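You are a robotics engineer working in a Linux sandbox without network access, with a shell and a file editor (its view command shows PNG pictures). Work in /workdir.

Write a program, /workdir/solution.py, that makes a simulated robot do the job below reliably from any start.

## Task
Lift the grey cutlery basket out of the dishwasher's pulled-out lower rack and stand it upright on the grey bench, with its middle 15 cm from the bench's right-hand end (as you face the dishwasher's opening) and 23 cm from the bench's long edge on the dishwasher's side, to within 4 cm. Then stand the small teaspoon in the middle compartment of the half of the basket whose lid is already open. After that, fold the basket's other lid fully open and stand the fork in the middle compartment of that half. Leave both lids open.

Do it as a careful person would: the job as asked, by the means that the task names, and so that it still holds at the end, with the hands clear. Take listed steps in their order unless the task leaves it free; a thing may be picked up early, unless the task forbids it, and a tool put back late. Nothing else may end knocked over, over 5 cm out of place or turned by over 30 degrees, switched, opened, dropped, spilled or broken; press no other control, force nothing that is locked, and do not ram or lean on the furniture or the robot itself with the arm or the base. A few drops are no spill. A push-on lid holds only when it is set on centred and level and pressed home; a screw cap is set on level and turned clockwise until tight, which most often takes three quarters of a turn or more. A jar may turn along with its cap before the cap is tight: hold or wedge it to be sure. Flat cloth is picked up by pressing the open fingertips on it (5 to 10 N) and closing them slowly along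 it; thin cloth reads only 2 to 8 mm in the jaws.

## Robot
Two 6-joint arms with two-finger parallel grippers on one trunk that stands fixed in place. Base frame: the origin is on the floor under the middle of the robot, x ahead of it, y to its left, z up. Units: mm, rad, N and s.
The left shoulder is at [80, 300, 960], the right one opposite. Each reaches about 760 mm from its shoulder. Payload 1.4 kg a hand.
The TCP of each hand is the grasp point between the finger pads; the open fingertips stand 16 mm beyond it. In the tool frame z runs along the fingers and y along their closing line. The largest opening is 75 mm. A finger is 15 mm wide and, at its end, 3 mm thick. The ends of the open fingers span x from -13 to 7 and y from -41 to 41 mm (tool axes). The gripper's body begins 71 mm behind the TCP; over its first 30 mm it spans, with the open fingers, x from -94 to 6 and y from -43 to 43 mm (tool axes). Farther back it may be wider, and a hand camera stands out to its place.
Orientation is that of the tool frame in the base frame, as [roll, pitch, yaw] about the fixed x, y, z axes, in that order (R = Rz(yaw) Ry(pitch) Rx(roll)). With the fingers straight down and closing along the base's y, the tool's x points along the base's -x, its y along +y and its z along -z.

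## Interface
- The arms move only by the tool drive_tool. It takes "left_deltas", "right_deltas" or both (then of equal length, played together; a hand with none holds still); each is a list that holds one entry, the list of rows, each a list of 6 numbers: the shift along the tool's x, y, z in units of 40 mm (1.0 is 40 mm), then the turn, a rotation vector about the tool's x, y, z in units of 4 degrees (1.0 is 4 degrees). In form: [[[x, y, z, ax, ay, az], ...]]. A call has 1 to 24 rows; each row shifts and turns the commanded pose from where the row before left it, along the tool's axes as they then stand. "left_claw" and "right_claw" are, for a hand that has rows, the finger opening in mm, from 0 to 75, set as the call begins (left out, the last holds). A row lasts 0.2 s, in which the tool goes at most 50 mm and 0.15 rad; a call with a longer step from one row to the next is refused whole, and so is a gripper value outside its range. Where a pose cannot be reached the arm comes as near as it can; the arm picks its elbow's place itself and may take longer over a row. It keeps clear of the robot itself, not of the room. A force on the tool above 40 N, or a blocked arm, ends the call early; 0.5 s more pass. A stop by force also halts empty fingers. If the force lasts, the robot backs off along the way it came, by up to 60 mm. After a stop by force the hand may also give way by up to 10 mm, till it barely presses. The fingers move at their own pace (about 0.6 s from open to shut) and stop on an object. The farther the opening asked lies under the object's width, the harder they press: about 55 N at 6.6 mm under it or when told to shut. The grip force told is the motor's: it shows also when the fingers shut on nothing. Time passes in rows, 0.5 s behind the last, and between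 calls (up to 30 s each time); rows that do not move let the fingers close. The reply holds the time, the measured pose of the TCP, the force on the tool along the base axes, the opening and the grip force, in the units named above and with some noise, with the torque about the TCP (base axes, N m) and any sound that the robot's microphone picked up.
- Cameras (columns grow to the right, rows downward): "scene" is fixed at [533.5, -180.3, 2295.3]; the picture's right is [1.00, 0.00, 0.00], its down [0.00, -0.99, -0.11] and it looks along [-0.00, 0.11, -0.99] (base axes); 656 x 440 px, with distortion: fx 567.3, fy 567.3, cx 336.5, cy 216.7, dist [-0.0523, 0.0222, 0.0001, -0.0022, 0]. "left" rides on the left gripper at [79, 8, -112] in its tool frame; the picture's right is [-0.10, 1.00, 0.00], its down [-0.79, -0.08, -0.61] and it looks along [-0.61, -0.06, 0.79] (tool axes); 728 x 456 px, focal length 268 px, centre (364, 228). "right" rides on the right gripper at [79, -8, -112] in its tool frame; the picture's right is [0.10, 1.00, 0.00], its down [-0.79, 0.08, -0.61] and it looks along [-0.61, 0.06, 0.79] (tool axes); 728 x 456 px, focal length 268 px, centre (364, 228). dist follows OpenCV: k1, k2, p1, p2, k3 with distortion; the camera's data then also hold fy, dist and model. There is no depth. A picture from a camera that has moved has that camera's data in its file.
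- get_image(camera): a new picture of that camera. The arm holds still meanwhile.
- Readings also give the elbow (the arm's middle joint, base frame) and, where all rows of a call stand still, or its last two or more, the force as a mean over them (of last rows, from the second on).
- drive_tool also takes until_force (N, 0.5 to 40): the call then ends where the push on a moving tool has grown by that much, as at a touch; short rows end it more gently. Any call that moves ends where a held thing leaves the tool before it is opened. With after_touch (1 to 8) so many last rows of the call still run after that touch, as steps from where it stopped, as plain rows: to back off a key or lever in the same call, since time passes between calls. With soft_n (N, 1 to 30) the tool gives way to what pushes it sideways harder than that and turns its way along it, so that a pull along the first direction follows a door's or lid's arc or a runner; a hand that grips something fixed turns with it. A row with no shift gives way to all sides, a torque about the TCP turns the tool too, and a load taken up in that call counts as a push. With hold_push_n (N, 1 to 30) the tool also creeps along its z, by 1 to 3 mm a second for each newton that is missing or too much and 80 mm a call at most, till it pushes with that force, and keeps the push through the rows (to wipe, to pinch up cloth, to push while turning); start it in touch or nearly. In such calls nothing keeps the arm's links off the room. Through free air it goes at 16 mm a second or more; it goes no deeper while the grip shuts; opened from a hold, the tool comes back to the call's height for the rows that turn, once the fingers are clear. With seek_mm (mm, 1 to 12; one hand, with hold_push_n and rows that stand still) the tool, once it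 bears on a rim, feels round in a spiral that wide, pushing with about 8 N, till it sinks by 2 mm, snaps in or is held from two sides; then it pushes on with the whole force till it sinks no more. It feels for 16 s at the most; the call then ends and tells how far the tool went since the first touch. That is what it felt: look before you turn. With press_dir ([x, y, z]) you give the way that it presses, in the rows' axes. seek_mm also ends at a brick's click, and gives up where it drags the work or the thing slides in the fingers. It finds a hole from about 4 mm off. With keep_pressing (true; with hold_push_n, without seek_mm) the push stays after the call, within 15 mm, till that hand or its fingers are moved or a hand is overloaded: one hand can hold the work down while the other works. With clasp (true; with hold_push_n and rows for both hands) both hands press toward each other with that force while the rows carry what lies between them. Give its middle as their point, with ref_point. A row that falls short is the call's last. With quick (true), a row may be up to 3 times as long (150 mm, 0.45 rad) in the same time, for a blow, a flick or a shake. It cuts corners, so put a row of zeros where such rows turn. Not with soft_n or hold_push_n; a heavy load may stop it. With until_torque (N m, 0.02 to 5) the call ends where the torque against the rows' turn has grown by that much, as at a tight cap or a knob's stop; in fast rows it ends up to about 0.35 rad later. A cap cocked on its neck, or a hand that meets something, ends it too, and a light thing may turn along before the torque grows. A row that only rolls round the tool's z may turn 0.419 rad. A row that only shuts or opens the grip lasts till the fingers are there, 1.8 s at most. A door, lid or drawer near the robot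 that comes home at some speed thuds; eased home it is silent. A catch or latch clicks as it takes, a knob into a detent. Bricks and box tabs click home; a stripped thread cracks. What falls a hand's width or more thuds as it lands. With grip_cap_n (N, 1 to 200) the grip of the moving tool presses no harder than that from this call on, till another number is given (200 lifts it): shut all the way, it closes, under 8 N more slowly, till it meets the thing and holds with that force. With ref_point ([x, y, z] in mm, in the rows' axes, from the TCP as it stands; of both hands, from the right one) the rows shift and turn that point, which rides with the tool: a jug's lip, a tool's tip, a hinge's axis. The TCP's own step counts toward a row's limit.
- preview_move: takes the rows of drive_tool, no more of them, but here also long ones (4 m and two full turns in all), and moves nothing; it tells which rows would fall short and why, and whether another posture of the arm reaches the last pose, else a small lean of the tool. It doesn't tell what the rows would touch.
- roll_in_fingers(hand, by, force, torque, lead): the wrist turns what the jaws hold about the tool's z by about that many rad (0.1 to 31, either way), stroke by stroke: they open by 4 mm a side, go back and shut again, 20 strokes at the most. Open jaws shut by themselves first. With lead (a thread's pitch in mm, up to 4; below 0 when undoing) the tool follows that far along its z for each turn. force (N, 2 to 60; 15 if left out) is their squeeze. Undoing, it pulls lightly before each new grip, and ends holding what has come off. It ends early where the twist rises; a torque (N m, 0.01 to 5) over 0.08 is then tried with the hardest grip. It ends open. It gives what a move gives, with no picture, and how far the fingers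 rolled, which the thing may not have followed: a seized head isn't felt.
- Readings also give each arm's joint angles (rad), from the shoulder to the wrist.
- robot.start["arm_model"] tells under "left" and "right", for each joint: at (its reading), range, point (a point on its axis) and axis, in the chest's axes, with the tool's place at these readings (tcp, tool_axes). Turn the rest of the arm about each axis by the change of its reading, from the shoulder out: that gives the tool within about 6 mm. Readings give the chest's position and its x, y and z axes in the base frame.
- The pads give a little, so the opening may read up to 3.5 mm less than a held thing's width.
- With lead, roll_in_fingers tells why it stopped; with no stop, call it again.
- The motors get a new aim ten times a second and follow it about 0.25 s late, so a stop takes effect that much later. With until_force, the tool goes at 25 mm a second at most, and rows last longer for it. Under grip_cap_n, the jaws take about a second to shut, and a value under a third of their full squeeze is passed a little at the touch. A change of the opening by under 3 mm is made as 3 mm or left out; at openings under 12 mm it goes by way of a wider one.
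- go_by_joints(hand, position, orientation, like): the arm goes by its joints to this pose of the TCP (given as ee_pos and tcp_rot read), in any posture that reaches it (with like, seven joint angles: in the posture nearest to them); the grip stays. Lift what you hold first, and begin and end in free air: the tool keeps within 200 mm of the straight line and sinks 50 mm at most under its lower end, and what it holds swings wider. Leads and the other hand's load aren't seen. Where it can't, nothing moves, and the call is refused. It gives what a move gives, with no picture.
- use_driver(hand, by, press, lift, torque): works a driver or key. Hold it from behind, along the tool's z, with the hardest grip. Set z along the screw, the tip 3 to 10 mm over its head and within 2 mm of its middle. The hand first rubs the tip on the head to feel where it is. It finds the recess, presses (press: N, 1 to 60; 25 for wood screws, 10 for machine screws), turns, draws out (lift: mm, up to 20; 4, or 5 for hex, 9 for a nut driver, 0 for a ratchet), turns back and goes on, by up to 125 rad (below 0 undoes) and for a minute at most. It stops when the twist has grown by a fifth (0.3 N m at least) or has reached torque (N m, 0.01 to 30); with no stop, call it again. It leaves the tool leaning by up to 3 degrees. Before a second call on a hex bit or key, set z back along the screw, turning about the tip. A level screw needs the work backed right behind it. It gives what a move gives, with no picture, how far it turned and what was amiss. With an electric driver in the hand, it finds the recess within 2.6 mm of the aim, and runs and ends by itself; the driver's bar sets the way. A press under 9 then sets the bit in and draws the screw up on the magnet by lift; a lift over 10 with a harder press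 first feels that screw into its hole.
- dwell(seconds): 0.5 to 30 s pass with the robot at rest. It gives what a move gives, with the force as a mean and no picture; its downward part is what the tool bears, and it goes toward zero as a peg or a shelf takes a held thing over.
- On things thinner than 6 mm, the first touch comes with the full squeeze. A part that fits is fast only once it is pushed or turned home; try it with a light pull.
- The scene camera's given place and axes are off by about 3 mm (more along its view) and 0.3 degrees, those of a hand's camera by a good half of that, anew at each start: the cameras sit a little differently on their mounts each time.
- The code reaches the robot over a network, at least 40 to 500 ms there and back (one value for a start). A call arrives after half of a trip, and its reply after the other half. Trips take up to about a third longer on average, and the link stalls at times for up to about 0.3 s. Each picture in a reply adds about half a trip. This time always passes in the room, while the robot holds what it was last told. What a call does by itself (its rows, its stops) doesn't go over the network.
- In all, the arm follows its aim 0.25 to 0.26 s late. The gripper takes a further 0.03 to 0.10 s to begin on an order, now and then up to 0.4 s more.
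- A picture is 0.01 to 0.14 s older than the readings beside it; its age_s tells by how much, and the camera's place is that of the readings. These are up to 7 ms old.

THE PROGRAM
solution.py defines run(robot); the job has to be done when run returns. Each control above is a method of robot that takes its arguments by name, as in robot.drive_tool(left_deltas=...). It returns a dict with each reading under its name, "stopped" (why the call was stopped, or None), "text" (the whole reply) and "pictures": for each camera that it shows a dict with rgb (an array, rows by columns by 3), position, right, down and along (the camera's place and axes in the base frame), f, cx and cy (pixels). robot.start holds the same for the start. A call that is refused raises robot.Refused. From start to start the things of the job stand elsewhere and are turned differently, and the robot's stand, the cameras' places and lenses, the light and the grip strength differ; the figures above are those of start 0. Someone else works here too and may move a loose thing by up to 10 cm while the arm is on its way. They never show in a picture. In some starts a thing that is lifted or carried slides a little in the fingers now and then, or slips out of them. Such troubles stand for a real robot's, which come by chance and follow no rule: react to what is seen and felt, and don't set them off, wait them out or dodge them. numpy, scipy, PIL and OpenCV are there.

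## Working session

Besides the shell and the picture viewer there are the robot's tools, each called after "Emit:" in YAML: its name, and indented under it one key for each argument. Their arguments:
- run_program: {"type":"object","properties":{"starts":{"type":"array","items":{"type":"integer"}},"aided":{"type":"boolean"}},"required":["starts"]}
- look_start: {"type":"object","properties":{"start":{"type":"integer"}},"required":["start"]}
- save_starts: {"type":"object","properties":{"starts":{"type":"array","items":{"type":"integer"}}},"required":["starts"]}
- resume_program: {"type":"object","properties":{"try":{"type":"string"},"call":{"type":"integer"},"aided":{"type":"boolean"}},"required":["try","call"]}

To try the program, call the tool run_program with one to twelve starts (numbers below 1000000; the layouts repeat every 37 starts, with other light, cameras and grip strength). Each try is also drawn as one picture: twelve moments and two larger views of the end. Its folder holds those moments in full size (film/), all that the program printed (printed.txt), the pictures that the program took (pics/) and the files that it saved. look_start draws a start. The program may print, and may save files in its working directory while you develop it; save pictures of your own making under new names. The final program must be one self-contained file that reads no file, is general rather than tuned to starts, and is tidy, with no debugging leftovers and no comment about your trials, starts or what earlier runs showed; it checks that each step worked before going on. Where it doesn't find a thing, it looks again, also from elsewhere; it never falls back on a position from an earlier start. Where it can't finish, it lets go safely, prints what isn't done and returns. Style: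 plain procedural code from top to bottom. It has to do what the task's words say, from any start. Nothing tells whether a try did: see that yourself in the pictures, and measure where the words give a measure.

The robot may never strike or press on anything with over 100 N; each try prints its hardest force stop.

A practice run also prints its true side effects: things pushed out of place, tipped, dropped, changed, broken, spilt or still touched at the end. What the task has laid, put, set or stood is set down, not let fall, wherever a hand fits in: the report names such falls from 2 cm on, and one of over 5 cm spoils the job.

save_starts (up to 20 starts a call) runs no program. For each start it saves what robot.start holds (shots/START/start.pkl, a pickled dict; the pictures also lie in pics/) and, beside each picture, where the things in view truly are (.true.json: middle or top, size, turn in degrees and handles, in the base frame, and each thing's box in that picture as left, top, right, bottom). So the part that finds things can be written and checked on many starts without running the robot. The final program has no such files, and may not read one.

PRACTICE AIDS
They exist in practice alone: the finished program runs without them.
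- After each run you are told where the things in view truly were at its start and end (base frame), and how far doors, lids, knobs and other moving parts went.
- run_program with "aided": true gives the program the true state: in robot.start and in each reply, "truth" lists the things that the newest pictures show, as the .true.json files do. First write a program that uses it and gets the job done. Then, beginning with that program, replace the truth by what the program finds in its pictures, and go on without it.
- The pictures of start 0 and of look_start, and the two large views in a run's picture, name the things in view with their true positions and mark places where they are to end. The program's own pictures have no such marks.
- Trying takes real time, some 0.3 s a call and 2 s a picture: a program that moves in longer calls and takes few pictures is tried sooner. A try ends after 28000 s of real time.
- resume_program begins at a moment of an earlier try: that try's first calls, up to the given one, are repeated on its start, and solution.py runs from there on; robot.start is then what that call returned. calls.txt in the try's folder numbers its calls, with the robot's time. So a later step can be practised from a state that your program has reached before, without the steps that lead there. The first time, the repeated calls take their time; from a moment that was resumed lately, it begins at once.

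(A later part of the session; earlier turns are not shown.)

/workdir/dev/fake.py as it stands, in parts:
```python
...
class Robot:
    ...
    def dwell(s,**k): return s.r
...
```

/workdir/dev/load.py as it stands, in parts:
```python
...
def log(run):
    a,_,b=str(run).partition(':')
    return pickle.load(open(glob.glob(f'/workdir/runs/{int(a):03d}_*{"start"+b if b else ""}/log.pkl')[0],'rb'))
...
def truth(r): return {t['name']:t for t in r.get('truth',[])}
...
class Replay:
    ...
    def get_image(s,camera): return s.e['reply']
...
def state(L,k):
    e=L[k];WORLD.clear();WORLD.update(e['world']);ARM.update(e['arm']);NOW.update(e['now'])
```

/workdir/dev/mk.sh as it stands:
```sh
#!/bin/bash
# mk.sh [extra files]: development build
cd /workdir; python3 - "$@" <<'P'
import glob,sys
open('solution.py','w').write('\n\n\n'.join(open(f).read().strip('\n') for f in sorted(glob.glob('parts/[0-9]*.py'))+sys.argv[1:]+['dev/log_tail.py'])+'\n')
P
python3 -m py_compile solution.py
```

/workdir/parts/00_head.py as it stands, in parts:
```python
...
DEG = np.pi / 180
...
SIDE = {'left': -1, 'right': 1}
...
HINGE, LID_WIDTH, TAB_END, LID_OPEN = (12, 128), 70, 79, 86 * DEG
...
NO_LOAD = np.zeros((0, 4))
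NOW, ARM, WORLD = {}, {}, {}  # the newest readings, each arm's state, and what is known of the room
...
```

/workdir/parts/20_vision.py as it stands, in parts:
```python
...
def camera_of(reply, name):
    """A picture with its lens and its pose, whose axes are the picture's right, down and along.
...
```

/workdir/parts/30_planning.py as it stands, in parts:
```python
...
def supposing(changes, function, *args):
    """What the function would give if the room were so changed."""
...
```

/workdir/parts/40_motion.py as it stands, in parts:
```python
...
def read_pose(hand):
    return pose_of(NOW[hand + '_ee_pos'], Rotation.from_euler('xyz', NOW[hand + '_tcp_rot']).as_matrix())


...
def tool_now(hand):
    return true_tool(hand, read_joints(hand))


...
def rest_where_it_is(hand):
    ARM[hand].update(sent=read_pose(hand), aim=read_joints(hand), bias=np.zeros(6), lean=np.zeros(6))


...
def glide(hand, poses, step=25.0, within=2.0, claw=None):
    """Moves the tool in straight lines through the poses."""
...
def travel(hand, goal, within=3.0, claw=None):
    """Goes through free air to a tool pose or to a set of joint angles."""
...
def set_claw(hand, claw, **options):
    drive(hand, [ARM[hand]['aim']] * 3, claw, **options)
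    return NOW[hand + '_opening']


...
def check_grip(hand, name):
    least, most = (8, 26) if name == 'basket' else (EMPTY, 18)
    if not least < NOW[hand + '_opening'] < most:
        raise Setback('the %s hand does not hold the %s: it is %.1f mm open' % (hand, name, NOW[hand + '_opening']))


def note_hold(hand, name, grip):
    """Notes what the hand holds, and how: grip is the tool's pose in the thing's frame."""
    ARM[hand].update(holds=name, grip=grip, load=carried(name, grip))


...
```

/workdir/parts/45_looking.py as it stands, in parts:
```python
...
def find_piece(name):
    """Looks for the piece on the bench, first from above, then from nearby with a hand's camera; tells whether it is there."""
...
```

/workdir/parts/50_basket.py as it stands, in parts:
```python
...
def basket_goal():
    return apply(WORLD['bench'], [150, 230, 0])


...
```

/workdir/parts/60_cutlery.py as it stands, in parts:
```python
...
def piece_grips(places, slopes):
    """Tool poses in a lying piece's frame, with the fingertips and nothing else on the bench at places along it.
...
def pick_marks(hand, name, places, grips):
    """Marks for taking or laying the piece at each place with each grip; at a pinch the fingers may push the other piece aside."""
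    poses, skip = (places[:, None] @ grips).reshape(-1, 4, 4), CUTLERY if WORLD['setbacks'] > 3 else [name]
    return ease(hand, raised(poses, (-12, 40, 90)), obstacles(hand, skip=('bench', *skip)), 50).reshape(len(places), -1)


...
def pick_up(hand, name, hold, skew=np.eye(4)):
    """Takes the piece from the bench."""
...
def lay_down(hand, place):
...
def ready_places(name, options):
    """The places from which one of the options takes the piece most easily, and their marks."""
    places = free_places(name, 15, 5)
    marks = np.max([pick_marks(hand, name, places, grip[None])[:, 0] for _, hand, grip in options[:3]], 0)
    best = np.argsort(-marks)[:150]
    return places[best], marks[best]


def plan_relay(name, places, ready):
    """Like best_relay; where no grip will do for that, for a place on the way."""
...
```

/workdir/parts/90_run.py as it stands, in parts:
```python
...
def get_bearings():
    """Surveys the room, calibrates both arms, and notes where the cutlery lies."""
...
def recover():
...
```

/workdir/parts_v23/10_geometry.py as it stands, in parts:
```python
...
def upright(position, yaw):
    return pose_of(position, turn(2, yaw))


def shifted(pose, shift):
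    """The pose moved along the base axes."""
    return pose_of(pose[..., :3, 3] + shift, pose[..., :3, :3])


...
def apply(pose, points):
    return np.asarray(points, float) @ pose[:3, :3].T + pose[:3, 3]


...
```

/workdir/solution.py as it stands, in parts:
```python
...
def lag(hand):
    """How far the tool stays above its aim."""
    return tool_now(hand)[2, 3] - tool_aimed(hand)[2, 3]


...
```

View /workdir/view/a.png

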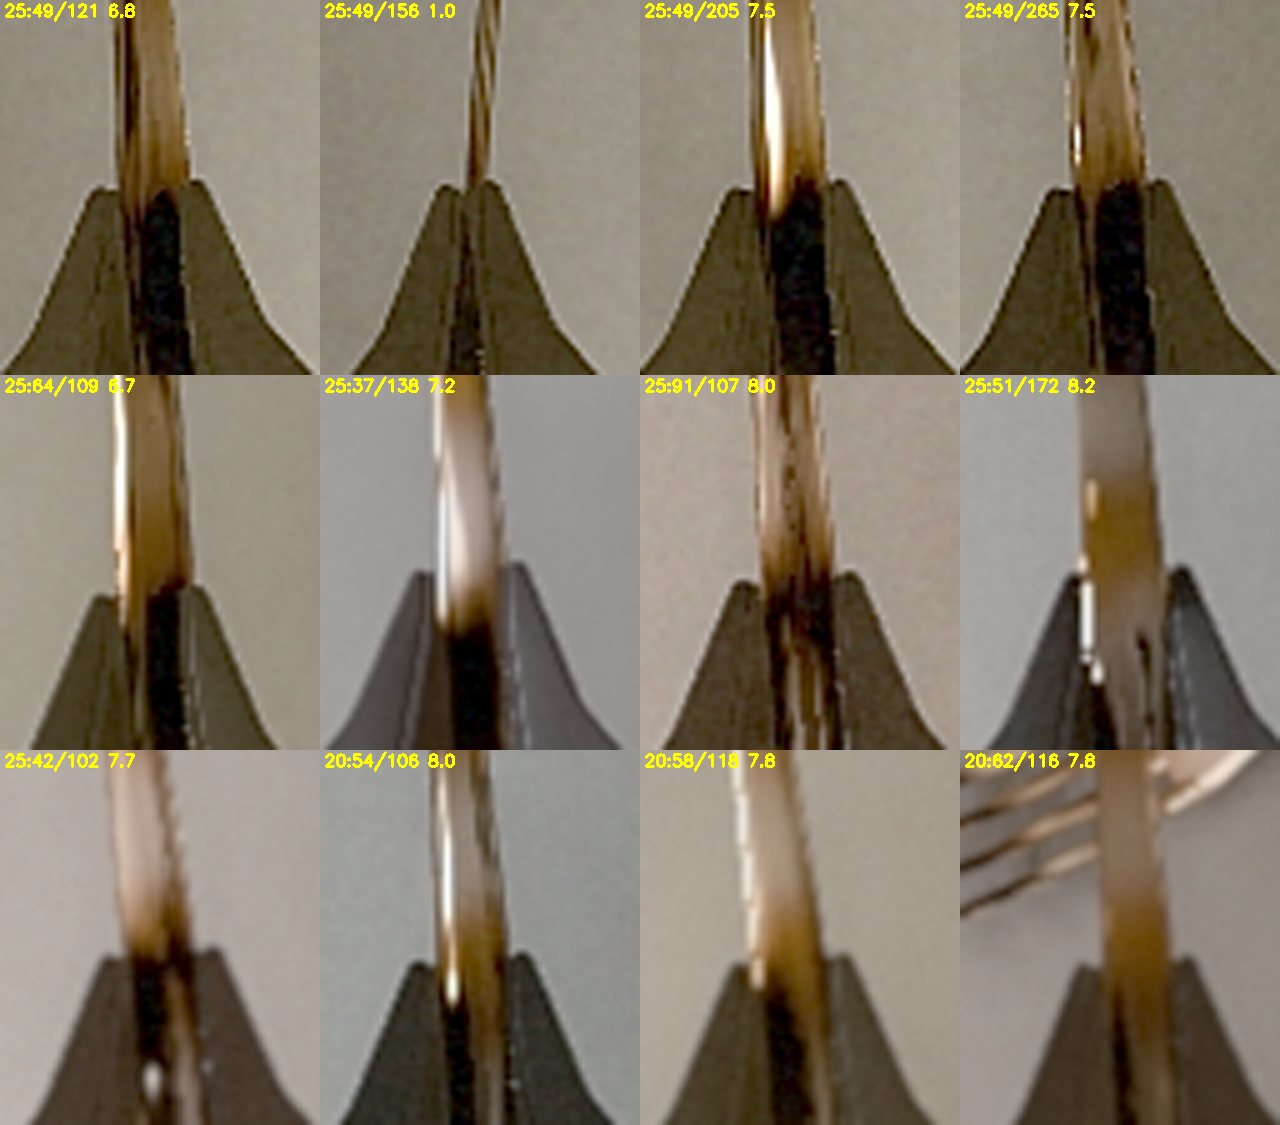

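```bash
cd /workdir && cat > dev/x_grip.py <<'E'
CAP = [200]
def take_hold(hand, name, grip):
    set_claw(hand, 0, grip_cap_n=CAP[0])
    first = NOW[hand + '_opening']
    set_claw(hand, 0)
    CAP[1:] = [first, NOW[hand + '_opening'], NOW[hand + '_gripper_force']]
    check_grip(hand, name)
    note_hold(hand, name, grip)
    ARM[hand].update(approach=ARM[hand]['trail'], trail=[ARM[hand]['aim']])

def true_piece(hand, name):
    r = WORLD['robot'].get_image(camera=hand)
    t = {x['name']: x for x in r.get('truth', [])}.get(name)
    return None if t is None else apply(inv(tool_now(hand)), [t.get('middle') or t.get('centre')])[0]

def run(robot):
    NOW.update(robot.start)
    WORLD.update(robot=robot, aside=0, lying={}, standing={}, lids={1: 0, -1: LID_OPEN}, setbacks=0)
    for hand in SIDE:
        mount = inv(read_pose(hand)) @ camera_of(robot.start, hand)['pose']
        ARM[hand] = {'offset': np.zeros(6), 'sightings': [], 'mount': mount, 'claw': 75, 'holds': None, 'load': NO_LOAD, 'trail': []}
        rest_where_it_is(hand)
    get_bearings()
    name, hand = 'teaspoon', 'left'
    stand = upright(basket_goal() + [0, 12, 0], 255 * DEG)
    trials = [(cap, place, slope) for slope in (64, 56) for place in (-48,) for cap in (12, 25, 200)]
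    trials = [trials[k] for k in np.random.default_rng(int(abs(WORLD['basket'][0, 3]) * 1000)).permutation(6)]
    for rounds in range(12):
        if not trials: break
        cap, place, slope = trials[0]
        grip = piece_grips([place], [slope])[0]
        CAP[:] = [cap]; record = []; started = False
        try:
            if name not in WORLD['lying'] and not find_piece(name): break
            if pick_marks(hand, name, WORLD['lying'][name][None], grip[None]).max() < 10:
                CAP[0] = 25
                mark, h, g, skew, spot = plan_relay(name, *ready_places(name, [(0, hand, grip)]))
                pick_up(h, name, g, skew); lay_down(h, spot); continue
            home = WORLD['lying'][name]
            started = True
            pick_up(hand, name, grip); record.append(NOW[hand + '_opening']); a = true_piece(hand, name)
            within = supposing({'basket': stand}, plan_standing, hand, name, ARM[hand]['grip'])[1]
            travel(hand, shifted(stand @ within, [0, 30, 150])); record.append(NOW[hand + '_opening'])
            for _ in range(2):
                glide(hand, [shifted(stand @ within, [0, 60, 190]), shifted(stand @ within, [0, 30, 150])], step=40, within=None)
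            NOW.update(robot.dwell(seconds=20)); record.append(NOW[hand + '_opening']); b = true_piece(hand, name)
            record += [a, b]
            lay_down(hand, home); record.append('laid')
        except Setback as trouble:
            record.append(str(trouble)[:75]); recover()
        if started and len(CAP) > 1:
            print('RESULT', cap, place, slope, CAP[1:], record); trials.pop(0)
E
python3 - <<'E'
import pickle
st,L=pickle.load(open('/workdir/runs/025_start49/log.pkl','rb'))
print([x for x in L[121]['reply']['truth']][:3])
E
dev/mk.sh dev/x_grip.py
```

```text
[{'name': 'cutlery basket', 'centre': [383.0, -91.0, 819.0], 'size': [164.0, 227.0, 219.0], 'yaw': -104.0, 'tilt': 0, 'foot_top_z': [710.0, 929.0], 'handles': [[383.0, -91.0, 922.0]]}, {'name': 'loading bench', 'top': [1050.0, 35.0, 710.0], 'size': [1620.0, 710.0], 'yaw': -180.0}, {'name': 'teaspoon', 'centre': [366.0, 180.0, 777.0], 'size': [140.0, 29.0, 14.0], 'yaw': -156.0, 'tilt': 24, 'foot_top_z': [751.0, 803.0], 'handles': [[383.0, 188.0, 781.0]]}]
```

```bash
cd /workdir && export OMP_NUM_THREADS=1 OPENBLAS_NUM_THREADS=1 && cat > dev/t101.py <<'E'
exec(open('/workdir/dev/load.py').read())
for run in sys.argv[1:]:
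    st,L=log(run);print('==',run)
    for k,e in enumerate(L):
        if e['call']=='get_image' and e['where'][-3:-1]==['pick_up','sight_held_piece']:
            h=e['args']['camera'];n=e['arm'][h]['holds'];t=truth(e['reply']).get(n)
            j=max(i for i in range(k) if 'sink_to_touch' in L[i]['where']);state(L,j+1);T=tool_now(h);lg=lag(h);F=NOW[h+'_force']
            j2=max(i for i in range(k) if 'take_hold' in L[i]['where']);state(L,j2+1);T2=tool_now(h)
            print(k,h[0],n,e['now'][h+'_opening'],t and (t['tilt'],t['foot_top_z'][1]-t['foot_top_z'][0]),'y tilt %.1f'%np.degrees(T[2,1]),'slope %.0f'%np.degrees(np.arcsin(-T[2,2])),'lag %.1f'%lg,F,'closing move',(inv(T)@T2)[:3,3],(T2-T)[2,3].round(1),NOW[h+'_force'])
E
python3 dev/t101.py 25:37 25:42 25:45 25:49 25:51 25:64 25:91 20:53 20:54 20:58 20:62 2>&1 | grep -v fork | cut -c1-250; sed -i "s/return None if t is None else apply(inv(tool_now(hand)), \[t.get('middle') or t.get('centre')\])\[0\]/return None if t is None else (apply(inv(tool_now(hand)), [t['centre']])[0].round().tolist(), t['tilt'])/" dev/x_grip.py; dev/mk.sh dev/x_grip.py; grep -n "t is None" solution.py
```

```text
== 25:37
106 l teaspoon 1.4 (91, 43.0) y tilt 0.2 slope 82 lag 8.1 [-4.7, 0.9, 6.0] closing move [-0.9  2.9 -1.5] 1.4 [-1.4, 0.8, 5.9]
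138 l teaspoon 7.2 (10, 29.0) y tilt -0.4 slope 54 lag 11.9 [-4.0, -1.8, 6.3] closing move [-0.  -1.2 -0.3] 0.2 [-2.8, -1.2, 6.8]
== 25:42
70 l teaspoon 6.0 (1, 17.0) y tilt -0.3 slope 64 lag 7.0 [-2.3, 0.7, 7.0] closing move [-2.7  0.9  1.3] -0.1 [-2.5, -0.3, 4.6]
102 l teaspoon 7.7 (1, 16.0) y tilt 0.0 slope 64 lag 7.7 [-6.0, -0.6, 5.3] closing move [ 0.1 -0.2  0. ] 0.0 [-3.6, 0.6, 4.4]
== 25:45
121 l teaspoon 6.3 (12, 25.0) y tilt 0.2 slope 56 lag 20.4 [-12.8, 2.0, 10.8] closing move [-9.5 -3.8  5.6] 0.6 [-2.5, 1.3, 7.1]
159 l teaspoon 7.7 (17, 25.0) y tilt 0.1 slope 56 lag 8.5 [-3.7, -0.8, 5.4] closing move [-0.1 -2.6 -0.3] 0.2 [-2.9, 0.1, 4.1]
== 25:49
72 l teaspoon 7.3 (2, 16.0) y tilt 0.0 slope 48 lag 5.7 [-0.9, 2.0, 5.8] closing move [-0.3  1.6  0.3] -0.0 [-1.4, 2.1, 5.1]
121 l teaspoon 6.8 (24, 52.0) y tilt 0.3 slope 63 lag 6.5 [-5.8, 0.3, 4.8] closing move [-0.1 -0.5 -0.2] 0.1 [-0.7, -0.5, 3.4]
156 l teaspoon 1.0 (92, 37.0) y tilt -0.3 slope 65 lag 9.7 [-5.8, 2.8, 3.7] closing move [-0.   1.5 -0.2] 0.1 [-3.4, 1.4, 2.6]
205 l teaspoon 7.5 (20, 24.0) y tilt 0.2 slope 64 lag 8.6 [-7.7, 1.8, 4.5] closing move [-0.5 -1.3 -0.3] 0.1 [0.4, 0.4, 3.7]
265 l teaspoon 7.5 (17, 25.0) y tilt 0.0 slope 63 lag 7.6 [-5.1, 0.8, 6.0] closing move [ 0.3 -0.9  0.3] -0.1 [-2.2, 0.1, 5.5]
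== 25:51
133 l teaspoon 7.8 (24, 64.0) y tilt 0.1 slope 48 lag 8.1 [-6.1, 0.9, 9.6] closing move [-3.4  3.1  3. ] 0.0 [-3.7, 0.2, 6.5]
172 l teaspoon 8.2 (175, 27.0) y tilt 0.7 slope 63 lag 7.9 [-6.2, -1.4, 7.2] closing move [ 0.3 -3.7  0.3] -0.2 [-2.6, -0.4, 5.2]
== 25:64
74 l teaspoon 8.0 (1, 15.0) y tilt -0.6 slope 65 lag 5.3 [-5.3, -0.8, 4.6] closing move [-2.9  3.3  1.7] -0.3 [-2.6, 0.4, 5.2]
109 l teaspoon 6.7 (13, 25.0) y tilt -0.2 slope 64 lag 7.5 [-6.0, -2.3, 4.8] closing move [ 0.1 -0.3 -0.1] 0.1 [-3.8, -1.1, 3.4]
== 25:91
107 l teaspoon 8.0 (4, 18.0) y tilt -0.3 slope 64 lag 5.8 [-6.1, -0.9, 4.6] closing move [-0.  -2.5 -0.4] 0.4 [-1.7, -0.3, 3.5]
== 20:53
115 l teaspoon 7.8 (2, 15.0) y tilt -0.1 slope 90 lag 6.8 [-6.4, 0.0, 5.7] closing move [-0.1  0.4  0. ] -0.0 [-1.3, -0.2, 5.2]
152 l teaspoon 7.8 (3, 22.0) y tilt 0.2 slope 55 lag 8.3 [-3.3, -1.3, 5.7] closing move [ 0.3  0.3 -0.2] 0.4 [-2.7, -0.8, 6.0]
== 20:54
106 l teaspoon 8.0 (1, 18.0) y tilt 0.1 slope 56 lag 6.8 [-4.6, -0.8, 4.5] closing move [ 0.6 -0.3  0.2] 0.1 [-3.1, -0.5, 4.1]
156 l teaspoon 7.8 (1, 17.0) y tilt 0.1 slope 55 lag 5.7 [-4.3, -1.8, 4.5] closing move [0.4 0.1 0.3] -0.0 [-2.2, 0.5, 3.6]
208 l teaspoon 8.0 (5, 19.0) y tilt -0.1 slope 56 lag 6.8 [-4.5, 0.2, 5.4] closing move [ 0.2 -1.4  0.1] 0.0 [-1.7, -0.7, 5.1]
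260 l teaspoon 7.8 (6, 18.0) y tilt 0.3 slope 56 lag 5.3 [-3.0, 0.2, 4.3] closing move [ 0.3 -0.9 -0.1] 0.3 [-3.4, 0.2, 3.9]
== 20:58
83 l teaspoon 7.8 (3, 17.0) y tilt -0.0 slope 90 lag 20.8 [-5.8, 0.6, 10.8] closing move [-0.5  1.1 -0.1] 0.0 [-6.7, 1.5, 11.3]
118 l teaspoon 7.8 (4, 17.0) y tilt -0.6 slope 56 lag 8.1 [-4.1, -0.6, 4.3] closing move [1.1 1.  0.8] -0.1 [-2.1, 0.7, 4.2]
== 20:62
84 l teaspoon 7.6 (4, 24.0) y tilt 0.1 slope 48 lag 6.3 [-7.2, 1.5, 6.1] closing move [-1.8  3.2  1.1] 0.4 [-4.0, 1.4, 4.7]
116 l teaspoon 7.8 (12, 44.0) y tilt 0.1 slope 56 lag 6.0 [-1.9, 0.8, 6.3] closing move [1.  1.  0.1] 0.5 [-2.2, 0.1, 5.8]
1716:    return None if t is None else (apply(inv(tool_now(hand)), [t['centre']])[0].round().tolist(), t['tilt'])
```

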